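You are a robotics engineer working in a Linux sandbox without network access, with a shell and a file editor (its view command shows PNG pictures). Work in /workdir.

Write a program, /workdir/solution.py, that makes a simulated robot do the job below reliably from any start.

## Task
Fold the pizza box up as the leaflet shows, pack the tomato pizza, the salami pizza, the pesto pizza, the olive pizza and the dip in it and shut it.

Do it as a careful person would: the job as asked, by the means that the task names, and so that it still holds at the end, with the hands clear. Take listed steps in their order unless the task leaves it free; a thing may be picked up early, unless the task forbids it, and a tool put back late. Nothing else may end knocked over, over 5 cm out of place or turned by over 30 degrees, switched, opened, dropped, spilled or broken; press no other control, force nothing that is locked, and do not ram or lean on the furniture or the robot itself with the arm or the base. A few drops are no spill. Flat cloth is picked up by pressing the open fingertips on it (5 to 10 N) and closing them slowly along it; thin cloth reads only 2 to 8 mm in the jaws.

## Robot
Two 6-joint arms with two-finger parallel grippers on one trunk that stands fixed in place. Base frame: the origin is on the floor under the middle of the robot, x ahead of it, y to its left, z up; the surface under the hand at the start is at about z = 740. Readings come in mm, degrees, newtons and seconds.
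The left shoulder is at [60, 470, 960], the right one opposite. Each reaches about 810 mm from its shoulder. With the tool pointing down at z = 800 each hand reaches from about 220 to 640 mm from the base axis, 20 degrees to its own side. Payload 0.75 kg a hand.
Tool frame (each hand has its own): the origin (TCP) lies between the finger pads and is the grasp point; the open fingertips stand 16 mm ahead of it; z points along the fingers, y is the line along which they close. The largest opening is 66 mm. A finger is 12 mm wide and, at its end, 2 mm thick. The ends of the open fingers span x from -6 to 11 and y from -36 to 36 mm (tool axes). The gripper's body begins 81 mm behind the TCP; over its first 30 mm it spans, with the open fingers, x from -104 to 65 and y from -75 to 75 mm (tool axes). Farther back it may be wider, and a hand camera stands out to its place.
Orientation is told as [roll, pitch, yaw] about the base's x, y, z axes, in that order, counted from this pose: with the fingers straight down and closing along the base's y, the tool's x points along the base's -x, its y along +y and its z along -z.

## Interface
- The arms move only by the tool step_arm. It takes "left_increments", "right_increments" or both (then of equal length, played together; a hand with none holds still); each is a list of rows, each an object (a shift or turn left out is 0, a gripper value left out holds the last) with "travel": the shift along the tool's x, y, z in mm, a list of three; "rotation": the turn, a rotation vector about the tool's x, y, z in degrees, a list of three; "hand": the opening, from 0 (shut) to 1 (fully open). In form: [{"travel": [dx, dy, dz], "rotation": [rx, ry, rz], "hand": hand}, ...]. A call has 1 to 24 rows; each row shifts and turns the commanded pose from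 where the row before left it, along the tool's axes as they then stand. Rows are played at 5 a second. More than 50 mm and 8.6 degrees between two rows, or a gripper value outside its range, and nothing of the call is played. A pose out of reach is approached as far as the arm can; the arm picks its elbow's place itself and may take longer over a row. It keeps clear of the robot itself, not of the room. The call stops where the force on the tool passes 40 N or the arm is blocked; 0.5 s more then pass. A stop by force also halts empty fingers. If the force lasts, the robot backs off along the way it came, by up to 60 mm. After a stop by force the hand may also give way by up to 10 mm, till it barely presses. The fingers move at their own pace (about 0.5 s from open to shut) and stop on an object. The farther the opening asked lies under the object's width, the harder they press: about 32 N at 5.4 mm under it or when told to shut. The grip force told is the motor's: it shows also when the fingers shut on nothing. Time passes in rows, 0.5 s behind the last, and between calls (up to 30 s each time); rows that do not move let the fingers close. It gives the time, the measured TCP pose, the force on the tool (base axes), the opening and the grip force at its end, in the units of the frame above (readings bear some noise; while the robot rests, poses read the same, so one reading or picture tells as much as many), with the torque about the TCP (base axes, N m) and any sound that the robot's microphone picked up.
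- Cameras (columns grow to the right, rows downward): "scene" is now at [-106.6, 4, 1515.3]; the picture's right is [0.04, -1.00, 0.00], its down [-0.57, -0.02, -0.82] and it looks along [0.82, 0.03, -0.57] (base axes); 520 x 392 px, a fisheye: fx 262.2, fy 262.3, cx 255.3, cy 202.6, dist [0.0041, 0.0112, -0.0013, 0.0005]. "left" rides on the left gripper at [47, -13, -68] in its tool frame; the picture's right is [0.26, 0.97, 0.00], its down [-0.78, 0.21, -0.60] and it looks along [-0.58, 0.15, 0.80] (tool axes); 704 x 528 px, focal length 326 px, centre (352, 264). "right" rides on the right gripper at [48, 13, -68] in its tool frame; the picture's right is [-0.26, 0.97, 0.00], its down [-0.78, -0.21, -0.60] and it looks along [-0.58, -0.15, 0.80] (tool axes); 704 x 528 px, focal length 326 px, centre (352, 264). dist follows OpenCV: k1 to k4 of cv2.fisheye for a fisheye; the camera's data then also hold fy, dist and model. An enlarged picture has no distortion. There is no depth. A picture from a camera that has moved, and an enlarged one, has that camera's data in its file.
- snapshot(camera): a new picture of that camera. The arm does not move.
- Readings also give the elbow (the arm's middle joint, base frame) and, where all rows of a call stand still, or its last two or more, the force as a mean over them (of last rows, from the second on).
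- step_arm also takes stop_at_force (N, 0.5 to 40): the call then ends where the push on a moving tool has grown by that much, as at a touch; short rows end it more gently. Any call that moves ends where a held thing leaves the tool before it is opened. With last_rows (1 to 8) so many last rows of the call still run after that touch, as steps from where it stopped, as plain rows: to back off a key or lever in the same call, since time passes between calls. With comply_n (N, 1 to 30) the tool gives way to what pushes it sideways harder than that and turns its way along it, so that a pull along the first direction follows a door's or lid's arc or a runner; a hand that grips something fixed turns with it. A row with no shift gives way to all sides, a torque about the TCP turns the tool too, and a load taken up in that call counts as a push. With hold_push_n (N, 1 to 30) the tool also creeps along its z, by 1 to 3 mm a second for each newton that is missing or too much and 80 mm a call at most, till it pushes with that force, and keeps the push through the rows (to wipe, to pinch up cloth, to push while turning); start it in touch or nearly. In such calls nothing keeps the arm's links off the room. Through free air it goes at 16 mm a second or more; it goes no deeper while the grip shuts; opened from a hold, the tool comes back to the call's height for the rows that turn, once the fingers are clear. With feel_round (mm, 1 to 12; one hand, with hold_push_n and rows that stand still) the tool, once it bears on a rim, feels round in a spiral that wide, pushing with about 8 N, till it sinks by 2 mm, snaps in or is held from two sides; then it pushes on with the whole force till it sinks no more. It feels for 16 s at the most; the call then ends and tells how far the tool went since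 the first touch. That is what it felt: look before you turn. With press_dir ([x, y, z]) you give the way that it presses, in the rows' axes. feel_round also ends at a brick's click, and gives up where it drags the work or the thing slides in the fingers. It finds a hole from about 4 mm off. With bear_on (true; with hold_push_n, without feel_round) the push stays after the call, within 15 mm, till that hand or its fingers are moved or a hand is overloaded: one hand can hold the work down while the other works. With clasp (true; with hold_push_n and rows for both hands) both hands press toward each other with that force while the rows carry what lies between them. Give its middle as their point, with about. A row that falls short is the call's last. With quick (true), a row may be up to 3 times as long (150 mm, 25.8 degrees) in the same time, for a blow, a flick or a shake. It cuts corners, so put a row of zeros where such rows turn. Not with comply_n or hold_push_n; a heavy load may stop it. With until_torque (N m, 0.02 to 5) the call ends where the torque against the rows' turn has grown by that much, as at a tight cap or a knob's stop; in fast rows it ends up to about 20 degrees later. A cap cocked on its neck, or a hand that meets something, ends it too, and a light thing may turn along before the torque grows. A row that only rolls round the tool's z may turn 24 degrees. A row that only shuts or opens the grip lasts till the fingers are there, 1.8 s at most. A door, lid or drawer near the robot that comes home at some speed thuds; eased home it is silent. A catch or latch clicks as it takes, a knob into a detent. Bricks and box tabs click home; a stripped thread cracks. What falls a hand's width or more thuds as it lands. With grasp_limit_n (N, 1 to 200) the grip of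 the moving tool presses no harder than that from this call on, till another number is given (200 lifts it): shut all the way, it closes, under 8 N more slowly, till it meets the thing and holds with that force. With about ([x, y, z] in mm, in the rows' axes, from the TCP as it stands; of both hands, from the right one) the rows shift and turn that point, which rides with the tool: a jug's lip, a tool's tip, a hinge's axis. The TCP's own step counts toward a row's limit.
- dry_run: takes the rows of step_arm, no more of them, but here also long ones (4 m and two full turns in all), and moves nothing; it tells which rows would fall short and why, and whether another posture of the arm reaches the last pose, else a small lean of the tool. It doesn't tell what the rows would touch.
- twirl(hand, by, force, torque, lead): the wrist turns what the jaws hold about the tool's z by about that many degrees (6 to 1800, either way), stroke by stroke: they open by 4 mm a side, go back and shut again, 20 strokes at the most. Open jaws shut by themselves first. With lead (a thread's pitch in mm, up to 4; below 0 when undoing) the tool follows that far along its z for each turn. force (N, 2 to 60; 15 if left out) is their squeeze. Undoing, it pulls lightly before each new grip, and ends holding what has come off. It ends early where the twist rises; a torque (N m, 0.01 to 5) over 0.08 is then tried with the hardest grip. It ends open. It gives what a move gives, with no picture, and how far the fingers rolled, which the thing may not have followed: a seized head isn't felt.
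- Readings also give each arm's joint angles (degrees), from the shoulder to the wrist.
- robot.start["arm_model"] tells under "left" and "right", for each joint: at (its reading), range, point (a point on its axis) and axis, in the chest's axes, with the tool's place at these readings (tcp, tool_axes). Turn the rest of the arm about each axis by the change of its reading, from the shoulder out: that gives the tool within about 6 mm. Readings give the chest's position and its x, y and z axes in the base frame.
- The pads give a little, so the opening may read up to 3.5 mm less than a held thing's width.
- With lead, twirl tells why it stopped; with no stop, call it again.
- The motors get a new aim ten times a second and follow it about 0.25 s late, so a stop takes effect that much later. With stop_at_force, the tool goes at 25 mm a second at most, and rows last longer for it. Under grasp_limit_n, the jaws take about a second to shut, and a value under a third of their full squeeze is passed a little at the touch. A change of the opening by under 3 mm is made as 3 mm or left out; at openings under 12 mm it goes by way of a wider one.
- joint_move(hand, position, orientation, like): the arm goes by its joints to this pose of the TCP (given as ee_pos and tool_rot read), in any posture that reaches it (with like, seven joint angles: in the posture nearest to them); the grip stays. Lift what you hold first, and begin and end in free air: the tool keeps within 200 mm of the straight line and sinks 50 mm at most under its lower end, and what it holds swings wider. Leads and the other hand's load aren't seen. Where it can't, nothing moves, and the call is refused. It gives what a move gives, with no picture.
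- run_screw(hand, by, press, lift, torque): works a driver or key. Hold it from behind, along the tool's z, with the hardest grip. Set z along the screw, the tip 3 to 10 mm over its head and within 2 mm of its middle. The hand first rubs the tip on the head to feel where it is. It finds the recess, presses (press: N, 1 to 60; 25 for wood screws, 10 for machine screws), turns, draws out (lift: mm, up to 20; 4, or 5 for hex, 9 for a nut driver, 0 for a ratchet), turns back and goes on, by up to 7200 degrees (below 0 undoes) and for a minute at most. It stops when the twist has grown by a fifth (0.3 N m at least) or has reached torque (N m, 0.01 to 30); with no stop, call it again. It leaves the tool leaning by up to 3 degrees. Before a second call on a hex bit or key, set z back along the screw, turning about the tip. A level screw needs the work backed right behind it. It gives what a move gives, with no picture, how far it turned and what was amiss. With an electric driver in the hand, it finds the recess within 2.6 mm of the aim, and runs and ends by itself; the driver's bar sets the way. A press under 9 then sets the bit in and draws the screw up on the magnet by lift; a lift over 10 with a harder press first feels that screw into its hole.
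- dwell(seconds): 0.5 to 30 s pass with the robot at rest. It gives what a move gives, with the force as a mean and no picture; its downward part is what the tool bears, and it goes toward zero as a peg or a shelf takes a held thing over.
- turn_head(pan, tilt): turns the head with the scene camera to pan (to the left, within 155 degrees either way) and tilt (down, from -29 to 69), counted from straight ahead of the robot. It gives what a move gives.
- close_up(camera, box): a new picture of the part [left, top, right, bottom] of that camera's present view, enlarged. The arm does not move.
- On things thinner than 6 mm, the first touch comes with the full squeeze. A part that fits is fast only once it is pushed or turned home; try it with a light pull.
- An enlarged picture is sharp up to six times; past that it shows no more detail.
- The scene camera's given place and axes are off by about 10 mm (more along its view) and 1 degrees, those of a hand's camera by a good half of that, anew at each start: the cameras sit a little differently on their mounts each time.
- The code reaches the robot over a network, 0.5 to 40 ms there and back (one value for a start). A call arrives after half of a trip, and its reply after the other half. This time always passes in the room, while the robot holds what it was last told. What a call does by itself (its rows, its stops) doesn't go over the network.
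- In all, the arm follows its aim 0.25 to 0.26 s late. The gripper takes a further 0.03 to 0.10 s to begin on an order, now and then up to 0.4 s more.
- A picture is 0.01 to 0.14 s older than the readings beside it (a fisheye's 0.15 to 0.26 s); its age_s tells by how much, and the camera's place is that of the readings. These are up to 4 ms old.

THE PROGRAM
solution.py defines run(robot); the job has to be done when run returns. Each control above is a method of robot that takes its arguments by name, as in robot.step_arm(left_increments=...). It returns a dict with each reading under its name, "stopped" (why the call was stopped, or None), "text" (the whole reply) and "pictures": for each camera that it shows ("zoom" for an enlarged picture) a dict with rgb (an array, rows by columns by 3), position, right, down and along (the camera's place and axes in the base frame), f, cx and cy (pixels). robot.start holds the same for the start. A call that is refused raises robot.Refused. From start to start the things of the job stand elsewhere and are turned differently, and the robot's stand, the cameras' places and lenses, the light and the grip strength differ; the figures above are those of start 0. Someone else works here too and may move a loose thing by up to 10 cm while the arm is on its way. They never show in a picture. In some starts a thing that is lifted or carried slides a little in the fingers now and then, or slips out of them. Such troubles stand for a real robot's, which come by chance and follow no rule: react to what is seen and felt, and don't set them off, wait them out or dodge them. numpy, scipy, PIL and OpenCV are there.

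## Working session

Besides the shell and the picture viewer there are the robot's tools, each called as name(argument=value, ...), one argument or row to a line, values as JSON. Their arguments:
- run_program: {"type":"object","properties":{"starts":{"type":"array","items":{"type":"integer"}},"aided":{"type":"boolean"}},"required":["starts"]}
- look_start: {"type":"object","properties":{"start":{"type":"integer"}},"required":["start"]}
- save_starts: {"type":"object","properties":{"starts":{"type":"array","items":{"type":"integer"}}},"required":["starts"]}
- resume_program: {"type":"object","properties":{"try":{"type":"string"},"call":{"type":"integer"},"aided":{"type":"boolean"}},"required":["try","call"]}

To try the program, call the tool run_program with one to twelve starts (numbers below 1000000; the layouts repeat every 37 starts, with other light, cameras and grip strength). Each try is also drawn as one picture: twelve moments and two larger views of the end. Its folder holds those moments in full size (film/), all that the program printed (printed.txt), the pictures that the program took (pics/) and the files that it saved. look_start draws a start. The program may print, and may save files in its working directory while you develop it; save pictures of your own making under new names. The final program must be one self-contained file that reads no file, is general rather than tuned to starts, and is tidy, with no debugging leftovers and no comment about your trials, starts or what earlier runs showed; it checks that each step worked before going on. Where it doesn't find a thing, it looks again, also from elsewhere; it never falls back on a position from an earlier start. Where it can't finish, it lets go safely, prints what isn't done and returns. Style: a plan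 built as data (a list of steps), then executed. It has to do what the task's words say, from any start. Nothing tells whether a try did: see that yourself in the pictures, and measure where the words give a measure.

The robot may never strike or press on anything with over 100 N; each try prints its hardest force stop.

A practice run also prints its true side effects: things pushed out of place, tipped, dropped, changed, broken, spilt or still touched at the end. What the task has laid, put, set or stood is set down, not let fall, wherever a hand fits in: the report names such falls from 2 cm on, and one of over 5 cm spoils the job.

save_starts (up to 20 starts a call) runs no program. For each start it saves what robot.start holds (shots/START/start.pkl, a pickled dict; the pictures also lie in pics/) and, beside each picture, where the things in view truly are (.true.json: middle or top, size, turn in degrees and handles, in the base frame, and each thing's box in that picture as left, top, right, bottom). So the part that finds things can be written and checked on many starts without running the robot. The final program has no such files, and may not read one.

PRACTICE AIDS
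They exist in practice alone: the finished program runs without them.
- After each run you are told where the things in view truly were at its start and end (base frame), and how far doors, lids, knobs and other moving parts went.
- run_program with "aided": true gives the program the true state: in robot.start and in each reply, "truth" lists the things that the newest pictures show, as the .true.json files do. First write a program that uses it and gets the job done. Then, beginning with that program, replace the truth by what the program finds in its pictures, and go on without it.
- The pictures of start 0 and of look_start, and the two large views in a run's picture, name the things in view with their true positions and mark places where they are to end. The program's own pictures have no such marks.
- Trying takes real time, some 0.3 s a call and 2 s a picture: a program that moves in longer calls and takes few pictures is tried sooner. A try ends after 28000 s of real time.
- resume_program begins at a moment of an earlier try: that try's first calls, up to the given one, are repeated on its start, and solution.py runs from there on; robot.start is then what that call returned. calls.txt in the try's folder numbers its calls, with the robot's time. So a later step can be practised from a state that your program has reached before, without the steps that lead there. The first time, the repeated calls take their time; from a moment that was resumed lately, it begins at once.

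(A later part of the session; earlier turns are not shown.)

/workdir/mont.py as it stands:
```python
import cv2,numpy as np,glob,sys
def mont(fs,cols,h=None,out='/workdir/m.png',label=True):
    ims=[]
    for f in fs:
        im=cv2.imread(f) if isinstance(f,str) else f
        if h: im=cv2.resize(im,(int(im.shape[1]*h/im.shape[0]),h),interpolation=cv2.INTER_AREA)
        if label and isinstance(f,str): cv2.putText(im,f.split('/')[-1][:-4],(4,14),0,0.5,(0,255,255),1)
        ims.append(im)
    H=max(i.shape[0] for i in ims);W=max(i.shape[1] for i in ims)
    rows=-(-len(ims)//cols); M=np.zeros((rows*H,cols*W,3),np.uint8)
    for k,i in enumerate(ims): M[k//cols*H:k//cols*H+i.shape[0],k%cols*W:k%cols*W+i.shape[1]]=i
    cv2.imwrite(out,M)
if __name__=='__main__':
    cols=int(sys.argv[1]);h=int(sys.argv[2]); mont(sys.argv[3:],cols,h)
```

```bash
cd /workdir && cat solution.py && cat dev/ops.py && cat dev/bot.py
```

```text
import sys
sys.path.insert(0,'/workdir/dev')
from ops import *
def run(robot):
    b=Bot.load(robot,(51,206)); h='right'; ang=lambda k:b.truth[k]['now']
    f=Fold(b,h,crease(boxT(b),0,86.5,-40),50,-1); a=36
    travel(b,h,f.byA(a,0,60,110)); f.stroke(a,pressing(a,50,84,172),6); ready(b,h,boxT(b))
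    drag(b,look(b),T_of(Rz(0),[346,0,740])); ready(b,h,boxT(b))
    B=look(b); print(b.angles())
    pin(b,'left',B,(0,60),lean('left',25))
    ear(b,'right',B,1,-1,ang('right side'),ang('right front ear'),top=152)
    ear(b,'right',look(b),-1,-1,95,-40,top=152)
    unpin(b,'left'); ready(b,'left',B); ready(b,h,B); B=look(b); print(b.angles())
    pin(b,'right',B,(0,-30),lean('right',20))
    ear(b,'left',B,1,1,ang('right side'),ang('right back ear'),top=152)
    ear(b,'left',look(b),-1,1,92,-40,top=152)
    unpin(b,'right'); ready(b,'left',B); ready(b,h,B); look(b); print(b.angles())
    drag(b,look(b),T_of(Rz(0),[330,-45,740]),{'right':(0,-120),'left':(0,190)}); ready(b,'left',B); ready(b,h,B)
    fold(b,'right',(-90,0,-141.8),54.6,-1,'inner wall',knee=6.6,goal=14)
    ready(b,h,B); B=look(b)
    pin(b,'left',B,(0,50),lean('left',22))
    raise_front(b,h,B,17); B=look(b)
    f=roll_front(b,h,B,48,22)
    b.play({h:[(f.byB(0,9.6,1.5,22),0,f.force(0,5))]*3},grasp_limit_n=20); st(b,'down',h)
    look(b)
    b.play({h:[(f.byB(0,9.6,1.5,24),30,Z)]*3},grasp_limit_n=200); st(b,'open',h)
from bot import *
Z=np.zeros(3); I3=np.eye(3)
def P3(T,p): return (T@np.r_[p,1.])[:3]
def up(T,dz): return T_of(I3,[0,0,dz])@T
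def shift(*p): return T_of(I3,p)
def low_x(R): return 2.5+5*np.clip(-R[2,0]*8,-1,1)
def st(b,tag,*hs):
    print(b.n,tag,*[f"{h[0]}:e{b.err(h)} F{b.arm[h].force} w{b.arm[h].width} g{b.r[h+'_grasp_force']}" for h in hs],b.angles())
def free(b,h,Ts,w=None,tol=None,**kw):
    if not isinstance(Ts,list): Ts=[Ts]
    ok=b.play({h:[(T,w,Z) for T,_ in b.via(h,Ts,**kw)]})
    if tol: b.settle(h,tol)
    else: b.arm[h].learn()
    return ok
def wait(b,t): b.call('dwell',seconds=t)
def span(a,c,step): return np.linspace(a,c,int(abs(c-a)/step)+2)
def ray(a): return np.array([cosd(a),sind(a)])
def set_of(th,n=1): return 0.65*(th-12*n)
def face(a,L,th,knee=0,r=None):
    """point of the outer face, r from the crease, seen from the pinning fingertip"""
    return np.array([a,-1.5])+knee*ray(th/2)+((L if r is None else r)-knee)*ray(th)+1.5*ray(th-90)
def opening(a,L,th,phi,knee=0):
    e=face(a,L,th,knee); n=ray(th-90)
    w=e@ray(phi)-0.087*(e@ray(phi+90))
    if th>phi+60: w=max(w,e@n/(ray(phi)@n))
    return w
def rolling(a,L,th0,th1,knee=0,step=6):
    s=max(face(a,L,th0,knee)[1],0); out=[]
    for th in span(th0,th1,step):
        e=face(a,L,th,knee); phi=min(np.degrees(np.arctan2(e[1],e[0])-np.arcsin(min(s/np.hypot(*e),0.9))),50)
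        out.append((phi,opening(a,L,th,phi,knee)))
    return out
def pressing(a,L,th0,th1,knee=0,step=6):
    out=[]
    for th in span(th0,th1,step):
        e=face(a,L,th,knee,0.68*L); phi=min(np.degrees(np.arctan2(e[1],e[0])),0.9*(th-th0),49)
        out.append((phi,opening(a,L,th,phi,knee)))
    return out
class Fold:
    """H: origin on the table under the crease, x outward, z up"""
    def __init__(s,b,h,H,L,ys,knee=0,be=0,key=None): s.__dict__.update(locals()); s.arm=b.arm[h]
    def rot(s,phi): return Ry(-phi)@Rx(s.be)@frame([0,0,-1],y=[s.ys,0,0])
    def byB(s,t,w,x,z): R=s.rot(-t); return s.H@at(R,[s.L+x,0,z],(low_x(R),s.ys*w/2,16.5))
    def byA(s,a,phi,w,z=3.5): R=s.rot(phi); return s.H@at(R,[-a,0,z+1.5*max(sind(phi),0)],(low_x(R),-s.ys*w/2,16.5))
    def force(s,x,z): return s.H[:3,:3]@[-x,0,-z]
    def tipA(s): T=inv(s.H)@s.arm.true(); return P3(T,[low_x(T),-s.ys*s.arm.width/2,16.5])
    def log(s,tag): print(s.b.n,tag,'A',s.tipA(),'F',s.arm.force@s.H[:3,:3],'w',s.arm.width,'g',s.b.r[s.h+'_grasp_force'],s.b.angles())
    def run(s,a,path,F,**kw): return s.b.play({s.h:[(s.byA(a,p,w),v,F) for (p,w),v in zip(path+path[-1:],[None]+[w for p,w in path])]},**kw)
    def pry(s,a=9,top=40):
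        b,h,L,arm=s.b,s.h,s.L,s.arm; w1=min(L+a,62); w0=min(w1+7,66); t0=np.degrees(np.arcsin(5/w0)); t1=np.degrees(np.arcsin(3/w1))
        free(b,h,s.byB(t0,w0,3,45),w0); free(b,h,s.byB(t0,w0,3,5),tol=1,step=12)
        b.play({h:[(s.byB(t0,w0,x,z),None,s.force(0,f)) for x,z,f in((3,2,0),(3,0.5,1),(1,0.5,2),(-1.5,0.5,2))]+[(s.byB(t0,w,-1.5,0.5),w,s.force(1,3)) for w in span(w0,w1,3)[1:]]+[(s.byB(t1,w1,-1.5,0.5),None,s.force(1,f)) for f in (4,8)]},grasp_limit_n=11); s.log('bite')
        a=-s.tipA()[0]; s.bear(a,-t1,arm.width)
        return s.roll(a,[-t1,-1,2,*range(5,top,3)],2,L-6)
    def bear(s,a,phi,w):
        s.press=12
        for i in range(2):
            s.b.play({s.h:[(s.byA(a,phi,w),None,s.force(1,s.press))]}); s.press=float(np.clip(s.press+0.6*(21-s.arm.force[2]),6,26))
    def roll(s,a,phis,per,least,sq=11,pull=2):
        b,h,arm=s.b,s.h,s.arm; rec=[]
        for i in range(0,len(phis),per):
            ps=phis[i:i+per]
            b.play({h:[(s.byA(a,p,arm.width),arm.width-7,s.force(pull,s.press)) for p in ps]},grasp_limit_n=sq); g=b.r[h+'_grasp_force']
            f=arm.force@s.H[:3,:3]; s.press=float(np.clip(s.press+0.6*(21-f[2]),6,26)); rec.append(f"w{arm.width:.0f} g{g:.0f} F{f[0]:.0f},{f[2]:.0f} {b.truth[s.key]['now']:.0f}")
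            if arm.width<least or g<2: break
        print(b.n,'roll','|'.join(rec[::2]+rec[-1:]))
        ok=not(arm.width<least or g<2)
        if ok: wait(b,4)
        s.release(a,ps[-1],arm.width)
        return ok
    def again(s,th,a=7):
        phi=0; w=opening(a,s.L,th,phi,s.knee); s.place(a,phi,min(w+8,66)); s.bear(a,phi,s.arm.width)
        s.b.play({s.h:[(s.byA(a,phi,x),x,s.force(1,s.press)) for x in span(s.arm.width,w+1,4)[1:]]},grasp_limit_n=11)
        return s.roll(a,list(span(phi,48,4)),3,0.6*s.L)
    def release(s,a,phi,w):
        s.run(a,[(phi,x) for x in span(w,66,8)[1:]]+[(p,66) for p in span(phi,20,7)[1:]],s.force(0,4),grasp_limit_n=200)
        T=s.arm.true(); free(s.b,s.h,[up(T,6),T@shift(0,0,-70)])
    def stroke(s,a,path,hold=4):
        w=min(path[0][1]+8,66); s.place(a,path[0][0],w)
        ok=s.run(a,[(path[0][0],x) for x in span(w,min(path[0][1],66),8)[1:]]+[(p,min(w,66)) for p,w in path],s.force(0,10)); wait(s.b,hold); s.log('top')
        s.release(a,*path[-1]); return ok
    def place(s,a,phi,w):
        free(s.b,s.h,[s.byA(a,phi,w,70),s.byA(a,phi,w,8)],w,tol=1)
        s.b.play({s.h:[(s.byA(a,phi,w,4),None,Z),(s.byA(a,phi,w),None,s.force(0,8))]})
def fold(b,h,where,L,ys,key,knee=0,goal=88,tries=7):
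    n=2 if knee else 1; extra=0
    for i in range(tries):
        f=Fold(b,h,crease(look(b,h),*where),L,ys,knee,key=key)
        th=b.truth[key]['now']+(b.truth['wall top']['now'] if knee else 0); print(b.n,'ANGLE',key,th,b.angles())
        if th>goal-3: return True
        if th<8: f.pry()
        elif th<32: f.again(th)
        elif th<min(60,goal-25): f.stroke(3,rolling(3,L,th-3,th+76,knee))
        else:
            a=min(0.84*L,60-face(0,L,th,knee)[0]); f.stroke(a,pressing(a,L,th-3,goal/0.65+12*n+extra+5,knee),8); extra+=5
def pin(b,h,B,p,R,F=14,w=0):
    L=at(R,[*p,3],(low_x(R),0,16.5)); travel(b,h,up(B@L,90),w); free(b,h,up(B@L,6),tol=1.5)
    b.play({h:[(up(B@L,1),None,Z),(B@L,None,[0,0,-F])]})
def unpin(b,h,dz=70): free(b,h,[up(b.arm[h].true(),8),up(b.arm[h].true(),dz)])

def lean(h,deg,yaw=0): return Rx(deg*SIDE[h])@Rz(yaw)@R0
def both(b,goals,w=None,F=Z,step=25,**kw):
    """both hands through their lists of poses, in step with each other"""
    paths={h:[] for h in goals}; last={h:b.arm[h].goal for h in goals}
    for i in range(len(next(iter(goals.values())))):
        n=max(int(max(dist(last[h],goals[h][i])[0]/step,dist(last[h],goals[h][i])[1]/7))+1 for h in goals)
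        for h in goals: paths[h]+=[(interp(last[h],goals[h][i],(k+1)/n),w,F) for k in range(n)]; last[h]=goals[h][i]
    return b.play(paths,**kw)
def drag(b,B,G,spots={'right':(0,-60),'left':(0,190)},P=7):
    R={h:lean(h,15) for h in spots}; tipat=lambda h,T,z:at(R[h],P3(T,[*spots[h],z]),(low_x(R[h]),0,16.5))
    both(b,{h:[tipat(h,B,70),tipat(h,B,8)] for h in spots},0)
    for h in spots: b.settle(h,1.5)
    b.play({h:[(tipat(h,B,4),None,Z),(tipat(h,B,3),None,[0,0,-P])] for h in spots})
    n=int(max(dist(tipat(h,B,3),tipat(h,G,3))[0] for h in spots)/12)+2
    F={h:0.5*P*unit(tipat(h,G,3)[:3,3]-tipat(h,B,3)[:3,3])+[0,0,-P] for h in spots}
    b.play({h:[(tipat(h,interp(B,G,(i+1)/n),3),None,F[h]) for i in range(n)] for h in spots}); 
    for i in range(1):
        for h in spots: F[h]=F[h]-0.7*b.err(h)*[1,1,0]
        b.play({h:[(tipat(h,G,3),None,F[h])]*2 for h in spots})
    both(b,{h:[up(b.arm[h].true(),6),up(b.arm[h].true(),70)] for h in spots})
PARK={'left':T_of(R0,[300,330,950]),'right':T_of(R0,[300,-330,950])}
def park(b,*hs): both(b,{h:[PARK[h]] for h in hs})
def look(b,cam='scene'):
    b.snap(cam); return boxT(b)
def crease(B,yaw,*p): return B@T_of(Rz(yaw),[*p,0])

def reach(h,T):
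    q=ik(h,T)
    return -99 if q is None else min((q-LIM[:,0]).min(),(LIM[:,1]-q).min(),q[2]-18)
def ear(b,h,B,su,sv,side,now,top=146,r=42,z=36,tilt=0):
    """su,sv: which corner; the hand takes the ear by its faces from above and turns it about its crease"""
    hinge=lambda a:B@about([su*86.5,0,1.5],[0,-su,0],np.interp(a,[now,now+30],[side,min(side,89)]))@about([0,sv*88.3,1.5],[sv,0,0],a)
    best=None
    for f in (1,-1):
        L=at(frame([-su,0,0],y=[0,0,f]),[su*(86.5+z),sv*(88.3+r),1.5])
        m=min(reach(h,hinge(a)@L) for a in span(now,top,10)); q=np.array([ik(h,hinge(a)@L) for a in span(now,top,10)]) if m>-99 else None
        if q is not None and abs(np.diff(q,axis=0)).max()>60: m=-50
        if best is None or m>best[0]: best=m,L
    m,L=best; T=lambda a:hinge(a)@L
    travel(b,h,T(now)@shift(0,0,-45),24); free(b,h,T(now),tol=1.5)
    b.play({h:[(T(now),0)]},grasp_limit_n=20)
    b.play({h:[(T(a),None) for a in span(now,top,7)[1:]]}); wait(b,6)
    b.play({h:[(T(a),None) for a in span(top,set_of(top),7)[1:]]+[(T(set_of(top)),18)]*3},grasp_limit_n=200)
    free(b,h,T(set_of(top))@shift(0,0,-45)); st(b,'ear',h)
def travel(b,h,T,w=None):
    """by the joints, so that the wrist takes the way that is open to it"""
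    a=b.arm[h]; q0=a.qd+a.dq; q1=ik(h,inv(a.base)@T); A=a.goal; n=int(max(dist(A,T)[0]/35,abs(q1-q0).max()/8))+1
    path=[]
    for i in range(1,n+1):
        M=a.base@fk(h,q0+(q1-q0)*i/n); M[:3,3]=A[:3,3]+(T[:3,3]-A[:3,3])*i/n; path.append((M,w,Z))
    b.play({h:path}); a.learn()

def chain(fw,wt,iw,r):
    """outer face of the inner wall, r from its crease"""
    return np.array([0,1.5])+50.1*ray(fw)+6.6*ray(fw+wt)+r*ray(fw+wt+iw)+1.5*ray(fw+wt+iw-90)
def raise_front(b,h,B,iw,t0=48,s=22,top=92):
    f=Fold(b,h,crease(B,-90,0,-91.7),0,-1); T=f.byB
    travel(b,h,T(t0,66,118,70),66); free(b,h,[T(t0,66,118,15),T(t0,66,112,5)],step=12,tol=1.5); free(b,h,T(t0,66,86,4),step=8)
    pts=[chain(a,0,iw+8,s+6*max(1-a/30,0)) for a in span(0,top,6)]
    for i in range(0,len(pts),4):
        b.play({h:[(T(t0,66,*p),None,f.force(2,0)) for p in pts[i:i+4]]})
    wait(b,3)
    free(b,h,[T(t0,66,30,70),T(t0,66,100,40)]); st(b,'back',h)
def roll_front(b,h,B,fw,iw,zB=36,t0=47):
    f=Fold(b,h,crease(B,-90,0,-91.7),0,-1)
    def pose(a,wt,iw,r,xB,F):
        A=chain(a,wt,iw,r); t=float(np.clip(np.degrees(np.arctan2(A[1]-zB,max(xB-A[0],1))),-2,t0)); w=max((xB-A[0])/cosd(t),0)
        return f.byB(t,w,*(A+w*ray(-t))),w,f.force(*(-F*ray(a+wt+iw+90)))
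    keys=[(fw-14,5,iw,36,112,0),(70,5,iw,36,72,0),(90,5,iw,36,25,0),(90,18,32,36,12,0),(91,38,48,36,8,0),(85,15,22,36,16,0),(85,15,22,10,18,0),(90,38,38,10,14,6),(90,65,38,10,14,12),(90,92,38,10,14,14),(90,95,38,10,14,18),(90,92,50,18,8,8),(90,92,58,24,3,6),(90,88,76,29,2,5),(90,90,92,32,1.5,5)]
    T,w,_=pose(*keys[0]); free(b,h,T,w)
    for k0,k1 in zip(keys,keys[1:]):
        k0,k1=np.array(k0),np.array(k1); n=int(max(abs(k1-k0)[:3].sum()/7,abs(k1-k0)[3]/5))+1
        b.play({h:[pose(*(k0+(k1-k0)*(i+1)/n)) for i in range(n)]},grasp_limit_n=15); st(b,f'roll{k1}',h)
    return f
def ready(b,h,B):
    a=b.arm[h]; free(b,h,up(a.goal,max(860-a.goal[2,3],1)))
    travel(b,h,T_of(R0,[320,B[1,3]-SIDE[h]*190,890]))
from kin import *
import pickle
np.set_printoptions(precision=1,suppress=True,linewidth=200)
inv=np.linalg.inv
KP=np.array([2.5,3.3,2.9,1.5,2.0,1.0])
def load_on_shoulder(h,q):
    T,P,A=fk(h,q,True)
    return np.cross(1.9*(P[2]-P[1])+1.3*(P[3]-P[2])+100*T[:3,2]-15*T[:3,0],[0,0,-0.0098])@A[1]
def band(h,q):
    g=load_on_shoulder(h,q)
    return np.array([0,0.2*(g-5),0,0,0,0]),np.array([0.17,0.55+0.09*g,0.47,0.15,0.25,0.15])
def near_ik(h,T,q0):
    best=None
    for flip in (False,True):
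        q=ik(h,T,flip)
        if q is None: raise ValueError(f'{h} out of reach {T[:3,3]}')
        if best is None or abs(q-q0).sum()<abs(best-q0).sum(): best=q
    return best
class Arm:
    def __init__(s,h,r):
        s.h=h; s.cmd=pose(r,h); s.q=q6(r,h); s.q=near_ik(h,s.cmd,s.q); s.qd=s.q.copy(); s.sense=np.zeros(6); s.bias=np.zeros(6); s.push=np.zeros(3); s.lead=np.zeros(6)
        s.dq=np.zeros(6); s.base=np.eye(4); s.mount=None; s.width=r[h+'_width']; s.grip=s.width; s.goal=s.true()
    def true(s): return s.base@fk(s.h,s.q+s.dq)
    def joints(s,T): return near_ik(s.h,inv(s.base)@T,s.qd+s.dq)-s.dq
    def aim(s,T,ff=True,F=None):
        q=s.joints(T); d=q-s.qd
        if F is not None: s.push=np.array(F,float)
        _,P,A=fk(s.h,q,True); lead=(np.cross((T@[0,0,16,1])[:3]-P,s.push)*A).sum(1)/1000/KP
        d=d+0.3*(lead-s.lead); s.lead=lead
        if ff: s.sense=np.clip(s.sense+d/0.04,-1,1)
        s.qd=q; s.goal=T; mid,half=band(s.h,q)
        return fk(s.h,q+lead-mid+s.sense*half-s.bias)
    def read(s,r):
        s.q=near_ik(s.h,pose(r,s.h),q6(r,s.h)); s.width=r[s.h+'_width']; s.force=np.array(r[s.h+'_force'])
    def learn(s):
        s.bias=np.clip(s.bias+np.clip((s.q-s.qd)*(abs(s.sense)>0.9)*0.7,-0.6,0.6),-1.1,1.1)
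class Bot:
    def __init__(s,robot):
        s.robot=robot; s.r=robot.start; s.arm={h:Arm(h,s.r) for h in SIDE}; s.n=0; s.truth={}; s.note(s.r); s.verbose=True
    def __getstate__(s): return {k:v for k,v in s.__dict__.items() if k not in('robot','r')}
    def note(s,r):
        for t in r.get('truth') or []: s.truth[t['name'].replace('pizza box ','')]=dict(t,n=s.n)
    def call(s,name,**kw):
        r=getattr(s.robot,name)(**kw); s.n+=1; s.note(r)
        if 'left_ee_pos' in r:
            s.r=r
            for a in s.arm.values(): a.read(r)
        if name=='snapshot': s.save(s.n,True)
        return r
    def play(s,paths,ff=True,**kw):
        """paths: {hand:[(T,width or None,force),...]} one entry a row; False if stopped"""
        n=max(len(p) for p in paths.values()); rows={h:[] for h in paths}; owner=[]
        for i in range(n):
            nxt={}
            for h,p in paths.items():
                a=s.arm[h]; T,w,*F=p[min(i,len(p)-1)]
                nxt[h]=(a.cmd,a.aim(T,ff,*F) if i<len(p) and T is not None else a.cmd,w)
            m=max(int(max(dist(A,B)[0]/48,dist(A,B)[1]/8.4))+1 for A,B,w in nxt.values()); owner+=[i]*m
            for h,(A,B,w) in nxt.items():
                a=s.arm[h]
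                for k in range(m):
                    rw=row(interp(A,B,k/m),interp(A,B,(k+1)/m))
                    if w is not None: rw['hand']=float(np.clip(w/66,0,1)); a.grip=w
                    rows[h].append(rw)
                a.cmd=B
        n=len(owner); k=-(-n//24); size=-(-n//k)
        for i in range(0,n,size):
            r=s.call('step_arm',**{h+'_increments':v[i:i+size] for h,v in rows.items()},**kw)
            extra=[x for x in r['text'].split('\n') if not x.startswith(('left_','right_','chest','head','clock','left joints','right joints','hardest','stops so far','stopped in'))]
            if extra: print('  #',s.n,[x[-75:] for x in extra])
            if r['stopped'] or 'out of reach' in r['text']:
                if 'held thing' not in (r['stopped'] or ''): print('STOPPED',s.n,(r['stopped'] or '')[:90])
                for h in paths:
                    a=s.arm[h]; a.cmd=pose(r,h); a.qd=a.q.copy(); a.sense[:]=0; a.goal=a.true(); a.push=np.zeros(3); a.lead=np.zeros(6)
                if 'held thing' in (r['stopped'] or ''):
                    at_=owner[min(i+int(r['stopped'].split()[3])-1,n-1)]
                    return s.play({h:p[min(at_,len(p)-1):] for h,p in paths.items()},ff,**kw)
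                if s.__dict__.get('strict',True): raise RuntimeError('stopped')
                return False
        return True
    def line(s,h,T,w=None,step=25,turn=7,start=None):
        A=s.arm[h].goal if start is None else start; d,a=dist(A,T); n=int(max(d/step,a/turn))+1
        return [(interp(A,T,(i+1)/n),w) for i in range(n)]
    def via(s,h,Ts,w=None,step=25,turn=7):
        out=[];A=None
        for T in Ts: out+=s.line(h,T,w,step,turn,A);A=T
        return out
    def err(s,h):
        a=s.arm[h]; return (a.true()@[0,0,16,1]-a.goal@[0,0,16,1])[:3]
    def settle(s,h,tol=0.7,tries=4):
        a=s.arm[h]
        for i in range(tries):
            a.learn()
            if np.linalg.norm(s.err(h))<tol: break
            a.qd=a.q.copy(); s.play({h:[(a.goal,None)]})
    def go(s,h,Ts,w=None,step=25,turn=7,free=True,tol=None,tag='',**kw):
        if not isinstance(Ts,list): Ts=[Ts]
        r=s.play({h:s.via(h,Ts,w,step,turn)},**kw); e=s.err(h)
        if tol: s.settle(h,tol)
        elif free: s.arm[h].learn()
        if s.verbose: print(s.n,h[0],tag,'err',e,s.err(h) if tol else '','F',s.arm[h].force,'w',s.arm[h].width,s.angles())
        return r
    def angles(s):
        ab=lambda n:''.join(w[0] for w in n.split()) if n not in('lid flap','lid') else n.split()[-1]
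        b=s.truth.get('pizza box')
        return ' '.join(f"{ab(n)}={t['now']:.0f}" for n,t in s.truth.items() if 'now' in t and t['n']==s.n and abs(t['now'])>0.6)+(f" box{b['centre']}{b['yaw']:.0f} t{b['tilt']}" if b and b['n']==s.n else '')
    def snap(s,cam): return s.call('snapshot',camera=cam)['pictures'][cam]
    def zoom(s,P,size=87):
        p=s.scene; q=(np.array(P)-p['position'])@np.array([p['right'],p['down'],p['along']]).T
        r=np.hypot(q[0],q[1]); th=np.arctan2(r,q[2]); x=p['cx']+p['f']*th*q[0]/r; y=p['cy']+p['f']*th*q[1]/r
        return s.call('close_up',camera='scene',box=[int(x-size/2),int(y-size/2),int(x+size/2),int(y+size/2)])['pictures']['zoom']
    def head(s,pan,tilt):
        s.call('turn_head',pan=pan,tilt=tilt); s.scene=s.snap('scene')
    def save(s,name,quiet=False):
        pickle.dump(s,open(f'ck_{name}.pkl','wb'))
        if not quiet: print('CHECKPOINT',name,s.n)
    @staticmethod
    def load(robot,name):
        import glob
        s=pickle.load(open(glob.glob(f'/workdir/runs/{name[0]:03d}_*/ck_{name[1]}.pkl')[0] if isinstance(name,tuple) else f'/workdir/ck/{name}.pkl','rb')); s.robot=robot; s.r=robot.start; return s
def cal0(b):
    for h,c in pickle.load(open('/workdir/dev/cal_start0.pkl','rb')).items():
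        a=b.arm[h]; a.dq=c['dq']; a.mount=c['mount']; a.base=c['base']; a.goal=a.true()
def at(R,p,tip=(2.5,0,16.5)): return T_of(R,np.array(p,float)-R@np.array(tip,float))
def D(*v): return unit(v)
sind=lambda a:np.sin(np.radians(a)); cosd=lambda a:np.cos(np.radians(a))
def boxT(b):
    t=b.truth['pizza box']; return T_of(Rz(t['yaw']),[*t['centre'][:2],740])
def about(p,axis,deg):
    R=Rot.from_rotvec(unit(axis)*deg,degrees=True).as_matrix(); p=np.array(p,float); return T_of(R,p-R@p)
```

resume_program(
  try="runs/051_start0",
  call=206,
  aided=true,
)

```text
start 0: the program ran to its end; ended at 612 s after 166 calls; force stops 0; side effects: supper box is still touched; supper box inner is still touched; picture: runs/052_start0/film.png
truly, at the start (base frame, mm): pizza box middle [361.0, -110.0, 741.0], turned -4.0 degrees; tomato pizza middle [613.0, 162.0, 759.0], turned -91.0 degrees; pizza box inside top [361.0, -108.0, 743.0], turned -4.0 degrees; salami pizza middle [606.0, 64.0, 759.0], turned -96.0 degrees; pesto pizza middle [599.0, -34.0, 759.0], turned -92.0 degrees; olive pizza middle [592.0, -131.0, 759.0], turned -97.0 degrees; dip middle [586.0, -222.0, 763.0], turned -94.0 degrees; pizza box lid middle [378.0, 118.0, 741.0], turned to 0.0 degrees (shut 90.0, open 0.0); pizza box left lid wing middle [277.0, 129.0, 741.0], turned to 0.0 degrees (shut 90.0, open 0.0); pizza box front wall middle [352.0, -226.0, 741.0], turned to -0.0 degrees (shut 90.0, open 0.0); pizza box left side middle [250.0, -101.0, 741.0], turned to 0.0 degrees (shut 90.0, open 0.0); pizza box back wall middle [370.0, 7.0, 741.0], turned to -0.0 degrees (shut 90.0, open 0.0); pizza box left front ear middle [241.0, -218.0, 741.0], turned to -0.0 degrees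 (shut 90.0, open 0.0); pizza box wall top middle [350.0, -254.0, 741.0], turned to -0.0 degrees (shut 90.0, open 0.0); pizza box left back ear middle [259.0, 15.0, 741.0], turned to 0.0 degrees (shut 90.0, open 0.0); pizza box lid flap middle [387.0, 225.0, 741.0], turned to 0.0 degrees (shut 90.0, open 0.0)
truly, at the end (base frame, mm): pizza box middle [331.0, -24.0, 741.0], turned 0.0 degrees; tomato pizza middle [613.0, 162.0, 759.0], turned -91.0 degrees; pizza box inside top [331.0, -22.0, 743.0], turned 0.0 degrees; salami pizza middle [606.0, 64.0, 759.0], turned -96.0 degrees; pesto pizza middle [599.0, -34.0, 759.0], turned -92.0 degrees; olive pizza middle [592.0, -131.0, 759.0], turned -97.0 degrees; dip middle [586.0, -222.0, 763.0], turned -94.0 degrees; pizza box wall top middle [331.0, -115.0, 793.0], turned to 64.1 degrees (shut 90.0, open 0.0); pizza box inner wall middle [331.0, -100.0, 773.0], turned to 88.8 degrees (shut 90.0, open 0.0); pizza box front wall middle [331.0, -117.0, 767.0], turned to 87.3 degrees (shut 90.0, open 0.0); pizza box back wall middle [331.0, 93.0, 742.0], turned to 0.0 degrees (shut 90.0, open 0.0); pizza box right back ear middle [389.0, 64.0, 766.0], turned to 90.1 degrees (shut 90.0, open 0.0); pizza box right side middle [417.0, -24.0, 767.0], turned to 90.9 degrees (shut 90.0, open 0.0); pizza box left side middle [245.0, -24.0, 767.0], turned to 91.5 degrees (shut 90.0, open 0.0); pizza box lid middle [331.0, 204.0, 742.0], turned to -0.0 degrees (shut 90.0, open 0.0); pizza box right lid wing middle [433.0, 208.0, 742.0], turned to 0.1 degrees (shut 90.0, open 0.0)
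truly, parts that move: pizza box lid turns from 90 (shut) to 0 (open) degrees: 0 at the start, 0 to 0 on the way, -0 at the end; pizza box left lid wing turns from 90 (shut) to 0 (open) degrees: 0 at the start, 0 to 0.1 on the way, 0.1 at the end; pizza box front wall turns from 90 (shut) to 0 (open) degrees: -0 at the start, -0.1 to 90.5 on the way, 87.3 at the end; pizza box left side turns from 90 (shut) to 0 (open) degrees: 0 at the start, 0 to 94.8 on the way, 91.5 at the end; pizza box back wall turns from 90 (shut) to 0 (open) degrees: -0 at the start, -0 to -0 on the way, 0 at the end; pizza box left front ear turns from 90 (shut) to 0 (open) degrees: -0 at the start, -40.4 to 152.4 on the way, 89.5 at the end; pizza box wall top turns from 90 (shut) to 0 (open) degrees: -0 at the start, -0 to 77.2 on the way, 64.1 at the end; pizza box left back ear turns from 90 (shut) to 0 (open) degrees: 0 at the start, -39.8 to 151.7 on the way, 89.1 at the end
box[331.0, -24.0, 741.0]0 t0
356 roll[70  5 22 36 72  0] r:e[ 0.1 -1.4 -0.7] F[-3.2 -2.6  1.2] w65.9 g0.1 fw=69 ls=90 lfe=90 wt=5 iw=18 rfe=89 rs=87 rbe=90 box[331.0, -24.0, 741.0]0 t0
357 roll[90  5 22 36 25  0] r:e[ 0.9 -1.5 -0.7] F[-1.3 -2.3  0.7] w59.1 g0.0 fw=90 ls=90 lfe=90 wt=6 iw=20 rfe=90 rs=87 rbe=90 box[331.0, -24.0, 741.0]0 t0
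358 roll[90 18 32 36 12  0] r:e[ 1.  -1.4 -0.2] F[-3.8 -3.9  3.4] w59.1 g0.0 fw=90 ls=90 lfe=90 wt=15 iw=33 rfe=90 rs=87 rbe=90 box[331.0, -24.0, 741.0]0 t0
359 roll[91 38 48 36  8  0] r:e[2.7 0.2 3.1] F[-1.  -1.8  4.8] w53.7 g0.7 fw=90 ls=90 lfe=90 wt=41 iw=41 rfe=90 rs=87 rbe=90 box[331.0, -24.0, 741.0]0 t0
360 roll[85 15 22 36 16  0] r:e[-0.1 -1.3 -1.4] F[ 2.4  1.3 -2.4] w46.3 g0.0 fw=80 ls=90 lfe=90 wt=23 iw=24 rfe=89 rs=87 rbe=90 box[331.0, -24.0, 741.0]0 t0
361 roll[85 15 22 10 18  0] r:e[1.5 1.5 4.7] F[ 0.5 -0.8  5.6] w27.7 g1.5 fw=74 ls=90 lfe=90 wt=32 iw=31 rfe=89 rs=87 rbe=90 box[331.0, -24.0, 741.0]0 t0
362 roll[90 38 38 10 14  6] r:e[1.1 0.2 3.4] F[ 0.4 -0.4  4. ] w38.6 g2.2 fw=81 ls=90 lfe=90 wt=42 iw=39 rfe=89 rs=87 rbe=90 box[331.0, -24.0, 741.0]0 t0
363 roll[90 65 38 10 14 12] r:e[ 1.5 -5.9 -2.6] F[-1.9 -4.6 19.7] w36.7 g3.3 fw=73 ls=90 lfe=91 wt=75 iw=40 rfe=90 rs=90 rbe=90 box[331.0, -24.0, 741.0]0 t0
364 roll[90 92 38 10 14 14] r:e[ 1.4 -4.7  4.9] F[-4.1  2.8 22.3] w32.6 g5.6 fw=73 ls=90 lfe=90 wt=74 iw=42 rfe=90 rs=90 rbe=90 box[331.0, -24.0, 741.0]0 t0
365 roll[90 95 38 10 14 18] r:e[ 1.3 -5.3  5.5] F[-3.8  7.7 27.4] w33.5 g8.8 fw=73 ls=90 lfe=89 wt=74 iw=42 rfe=89 rs=90 rbe=90 box[331.0, -24.0, 741.0]0 t0
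366 roll[90 92 50 18  8  8] r:e[ 1.5 -3.8 11.2] F[-10.   -3.8  22.9] w26.8 g0.2 fw=78 ls=92 lfe=95 wt=70 iw=50 rfe=95 rs=92 rbe=90 box[331.0, -24.0, 741.0]0 t0
367 roll[90 92 58 24  3  6] r:e[ 1.7 -2.8 14.9] F[-14.8 -11.2  27.5] w24.8 g7.0 fw=83 ls=92 lfe=96 wt=61 iw=66 rfe=96 rs=92 rbe=90 box[331.0, -24.0, 741.0]0 t0
368 roll[90 88 76 29  2  5] r:e[ 3.7 -3.3  2. ] F[0.3 5.6 7. ] w18.6 g2.7 fw=89 ls=92 lfe=90 wt=77 iw=92 rfe=90 rs=92 rbe=90 box[331.0, -24.0, 741.0]0 t0
369 roll[90.  90.  92.  32.   1.5  5. ] r:e[3.6 2.3 6.4] F[-0.5  8.7 10.3] w13.8 g14.0 fw=89 ls=92 lfe=90 wt=75 iw=95 rfe=90 rs=91 rbe=90 box[331.0, -24.0, 741.0]0 t0
370 down r:e[ 4.  -0.2  4. ] F[2.  4.3 5.6] w8.5 g16.6 fw=90 ls=92 lfe=90 wt=70 iw=110 rfe=90 rs=91 rbe=90 box[331.0, -24.0, 741.0]0 t0
372 open r:e[4.4 1.7 4.6] F[-2.3  1.6 -1.1] w30.9 g1.1 fw=87 ls=92 lfe=90 wt=64 iw=89 rfe=90 rs=91 rbe=90 box[331.0, -24.0, 741.0]0 t0
```

```bash
cd /workdir && ls runs | tail -3 && cat runs/052_start0/printed.txt | cut -c1-230 | tail -60; cat last.sh; ls runs/052_start0/pics | tail
```

```text
050_start0
051_start0
052_start0
214 top A [-28.6  -2.6   9.8] F [ 6.2  3.7 17.9] w 8.1 g 8.4 ls=95 lfe=-40 rfe=-29 rs=148 rbe=-30 box[316.0, -40.0, 741.0]-1 t0
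lbe=-40 rbe=-13 box[346.0, -2.0, 742.0]0 t0
242 ear r:e[ 0.9 -0.9 -1.4] F[-0.5 -0.9 -3.1] w18.1 g0.1 ls=95 lbe=-40 rfe=89 rs=88 rbe=-13 box[345.0, -2.0, 741.0]0 t0
251 ear r:e[-0.1  0.7 -0.9] F[ 0.  -0.7 -2. ] w17.8 g0.0 ls=89 lfe=90 lbe=-40 rs=88 rbe=-13 box[345.0, -2.0, 741.0]0 t0
lbe=-40 rbe=-13 box[344.0, -1.0, 742.0]0 t0
271 ear l:e[ 1.2  0.5 -2.2] F[-0.1 -0.2 -3.1] w17.8 g0.1 ls=89 lbe=-40 rs=88 rbe=90 box[344.0, -1.0, 741.0]0 t0
281 ear l:e[-0.4  0.  -1.6] F[-0.1  0.7 -3. ] w17.9 g0.0 ls=90 lbe=89 rs=88 rbe=90 box[344.0, -1.0, 741.0]0 t0
rbe=90 box[343.0, -2.0, 742.0]0 t0
300 ANGLE inner wall 0.1 lfe=89 rfe=89 box[331.0, -44.0, 742.0]0 t0
303 bite A [-8.1 -0.7  3.5] F [-1.3  2.7 13.2] w 62.9 g 0.0 lfe=89 rfe=89 box[331.0, -44.0, 742.0]0 t0
306 roll w58 g1 F3,21 0|w58 g1 F3,21 0
309 ANGLE inner wall 1.9000000000000001 ls=90 lfe=89 wt=1 iw=1 rfe=89 rs=88 box[331.0, -40.0, 742.0]0 t0
313 bite A [-7.5 -1.   3.3] F [ 0.6  2.  13. ] w 61.8 g 0.0 lfe=89 wt=1 iw=1 rfe=89 rs=88 box[331.0, -39.0, 742.0]0 t0
316 roll w56 g0 F2,20 1|w56 g0 F2,20 1
319 ANGLE inner wall 1.6 ls=90 lfe=89 wt=1 iw=1 rfe=89 rs=88 box[331.0, -34.0, 742.0]0 t0
322 bite A [-7.3 -1.2  3.6] F [ 0.3  1.7 13.7] w 61.5 g 0.0 lfe=89 rfe=89 rs=88 box[331.0, -33.0, 742.0]0 t0
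332 roll w56 g6 F3,19 1|w56 g9 F7,23 8|w55 g9 F8,23 16|w53 g10 F9,23 29|w51 g10 F10,22 32
336 ANGLE inner wall 18.6 ls=90 lfe=89 wt=3 iw=16 rfe=86 rs=88 box[331.0, -24.0, 742.0]0 t0
353 back r:e[-1.1  0.8 -0.1] F[1.3 0.  1.2] w66.0 g0.0 fw=48 ls=90 lfe=90 wt=4 iw=18 rfe=89 rs=87 rbe=90 box[331.0, -24.0, 741.0]0 t0
356 roll[70  5 22 36 72  0] r:e[ 0.1 -1.4 -0.7] F[-3.2 -2.6  1.2] w65.9 g0.1 fw=69 ls=90 lfe=90 wt=5 iw=18 rfe=89 rs=87 rbe=90 box[331.0, -24.0, 741.0]0 t0
357 roll[90  5 22 36 25  0] r:e[ 0.9 -1.5 -0.7] F[-1.3 -2.3  0.7] w59.1 g0.0 fw=90 ls=90 lfe=90 wt=6 iw=20 rfe=90 rs=87 rbe=90 box[331.0, -24.0, 741.0]0 t0
358 roll[90 18 32 36 12  0] r:e[ 1.  -1.4 -0.2] F[-3.8 -3.9  3.4] w59.1 g0.0 fw=90 ls=90 lfe=90 wt=15 iw=33 rfe=90 rs=87 rbe=90 box[331.0, -24.0, 741.0]0 t0
359 roll[91 38 48 36  8  0] r:e[2.7 0.2 3.1] F[-1.  -1.8  4.8] w53.7 g0.7 fw=90 ls=90 lfe=90 wt=41 iw=41 rfe=90 rs=87 rbe=90 box[331.0, -24.0, 741.0]0 t0
360 roll[85 15 22 36 16  0] r:e[-0.1 -1.3 -1.4] F[ 2.4  1.3 -2.4] w46.3 g0.0 fw=80 ls=90 lfe=90 wt=23 iw=24 rfe=89 rs=87 rbe=90 box[331.0, -24.0, 741.0]0 t0
361 roll[85 15 22 10 18  0] r:e[1.5 1.5 4.7] F[ 0.5 -0.8  5.6] w27.7 g1.5 fw=74 ls=90 lfe=90 wt=32 iw=31 rfe=89 rs=87 rbe=90 box[331.0, -24.0, 741.0]0 t0
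362 roll[90 38 38 10 14  6] r:e[1.1 0.2 3.4] F[ 0.4 -0.4  4. ] w38.6 g2.2 fw=81 ls=90 lfe=90 wt=42 iw=39 rfe=89 rs=87 rbe=90 box[331.0, -24.0, 741.0]0 t0
363 roll[90 65 38 10 14 12] r:e[ 1.5 -5.9 -2.6] F[-1.9 -4.6 19.7] w36.7 g3.3 fw=73 ls=90 lfe=91 wt=75 iw=40 rfe=90 rs=90 rbe=90 box[331.0, -24.0, 741.0]0 t0
364 roll[90 92 38 10 14 14] r:e[ 1.4 -4.7  4.9] F[-4.1  2.8 22.3] w32.6 g5.6 fw=73 ls=90 lfe=90 wt=74 iw=42 rfe=90 rs=90 rbe=90 box[331.0, -24.0, 741.0]0 t0
365 roll[90 95 38 10 14 18] r:e[ 1.3 -5.3  5.5] F[-3.8  7.7 27.4] w33.5 g8.8 fw=73 ls=90 lfe=89 wt=74 iw=42 rfe=89 rs=90 rbe=90 box[331.0, -24.0, 741.0]0 t0
366 roll[90 92 50 18  8  8] r:e[ 1.5 -3.8 11.2] F[-10.   -3.8  22.9] w26.8 g0.2 fw=78 ls=92 lfe=95 wt=70 iw=50 rfe=95 rs=92 rbe=90 box[331.0, -24.0, 741.0]0 t0
367 roll[90 92 58 24  3  6] r:e[ 1.7 -2.8 14.9] F[-14.8 -11.2  27.5] w24.8 g7.0 fw=83 ls=92 lfe=96 wt=61 iw=66 rfe=96 rs=92 rbe=90 box[331.0, -24.0, 741.0]0 t0
368 roll[90 88 76 29  2  5] r:e[ 3.7 -3.3  2. ] F[0.3 5.6 7. ] w18.6 g2.7 fw=89 ls=92 lfe=90 wt=77 iw=92 rfe=90 rs=92 rbe=90 box[331.0, -24.0, 741.0]0 t0
369 roll[90.  90.  92.  32.   1.5  5. ] r:e[3.6 2.3 6.4] F[-0.5  8.7 10.3] w13.8 g14.0 fw=89 ls=92 lfe=90 wt=75 iw=95 rfe=90 rs=91 rbe=90 box[331.0, -24.0, 741.0]0 t0
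370 down r:e[ 4.  -0.2  4. ] F[2.  4.3 5.6] w8.5 g16.6 fw=90 ls=92 lfe=90 wt=70 iw=110 rfe=90 rs=91 rbe=90 box[331.0, -24.0, 741.0]0 t0
372 open r:e[4.4 1.7 4.6] F[-2.3  1.6 -1.1] w30.9 g1.1 fw=87 ls=92 lfe=90 wt=64 iw=89 rfe=90 rs=91 rbe=90 box[331.0, -24.0, 741.0]0 t0
#!/bin/bash
# last.sh N cols h : montage of last N pictures of the newest run
d=$(ls -d /workdir/runs/* | sort | tail -1)
python3 /workdir/mont.py ${2:-3} ${3:-400} $(ls $d/pics/*.png | tail -n ${1:-6})
368_right.json
368_right.png
386_right.json
386_right.png
389_scene.json
389_scene.png
404_scene.json
404_scene.png
421_scene.json
421_scene.png
```

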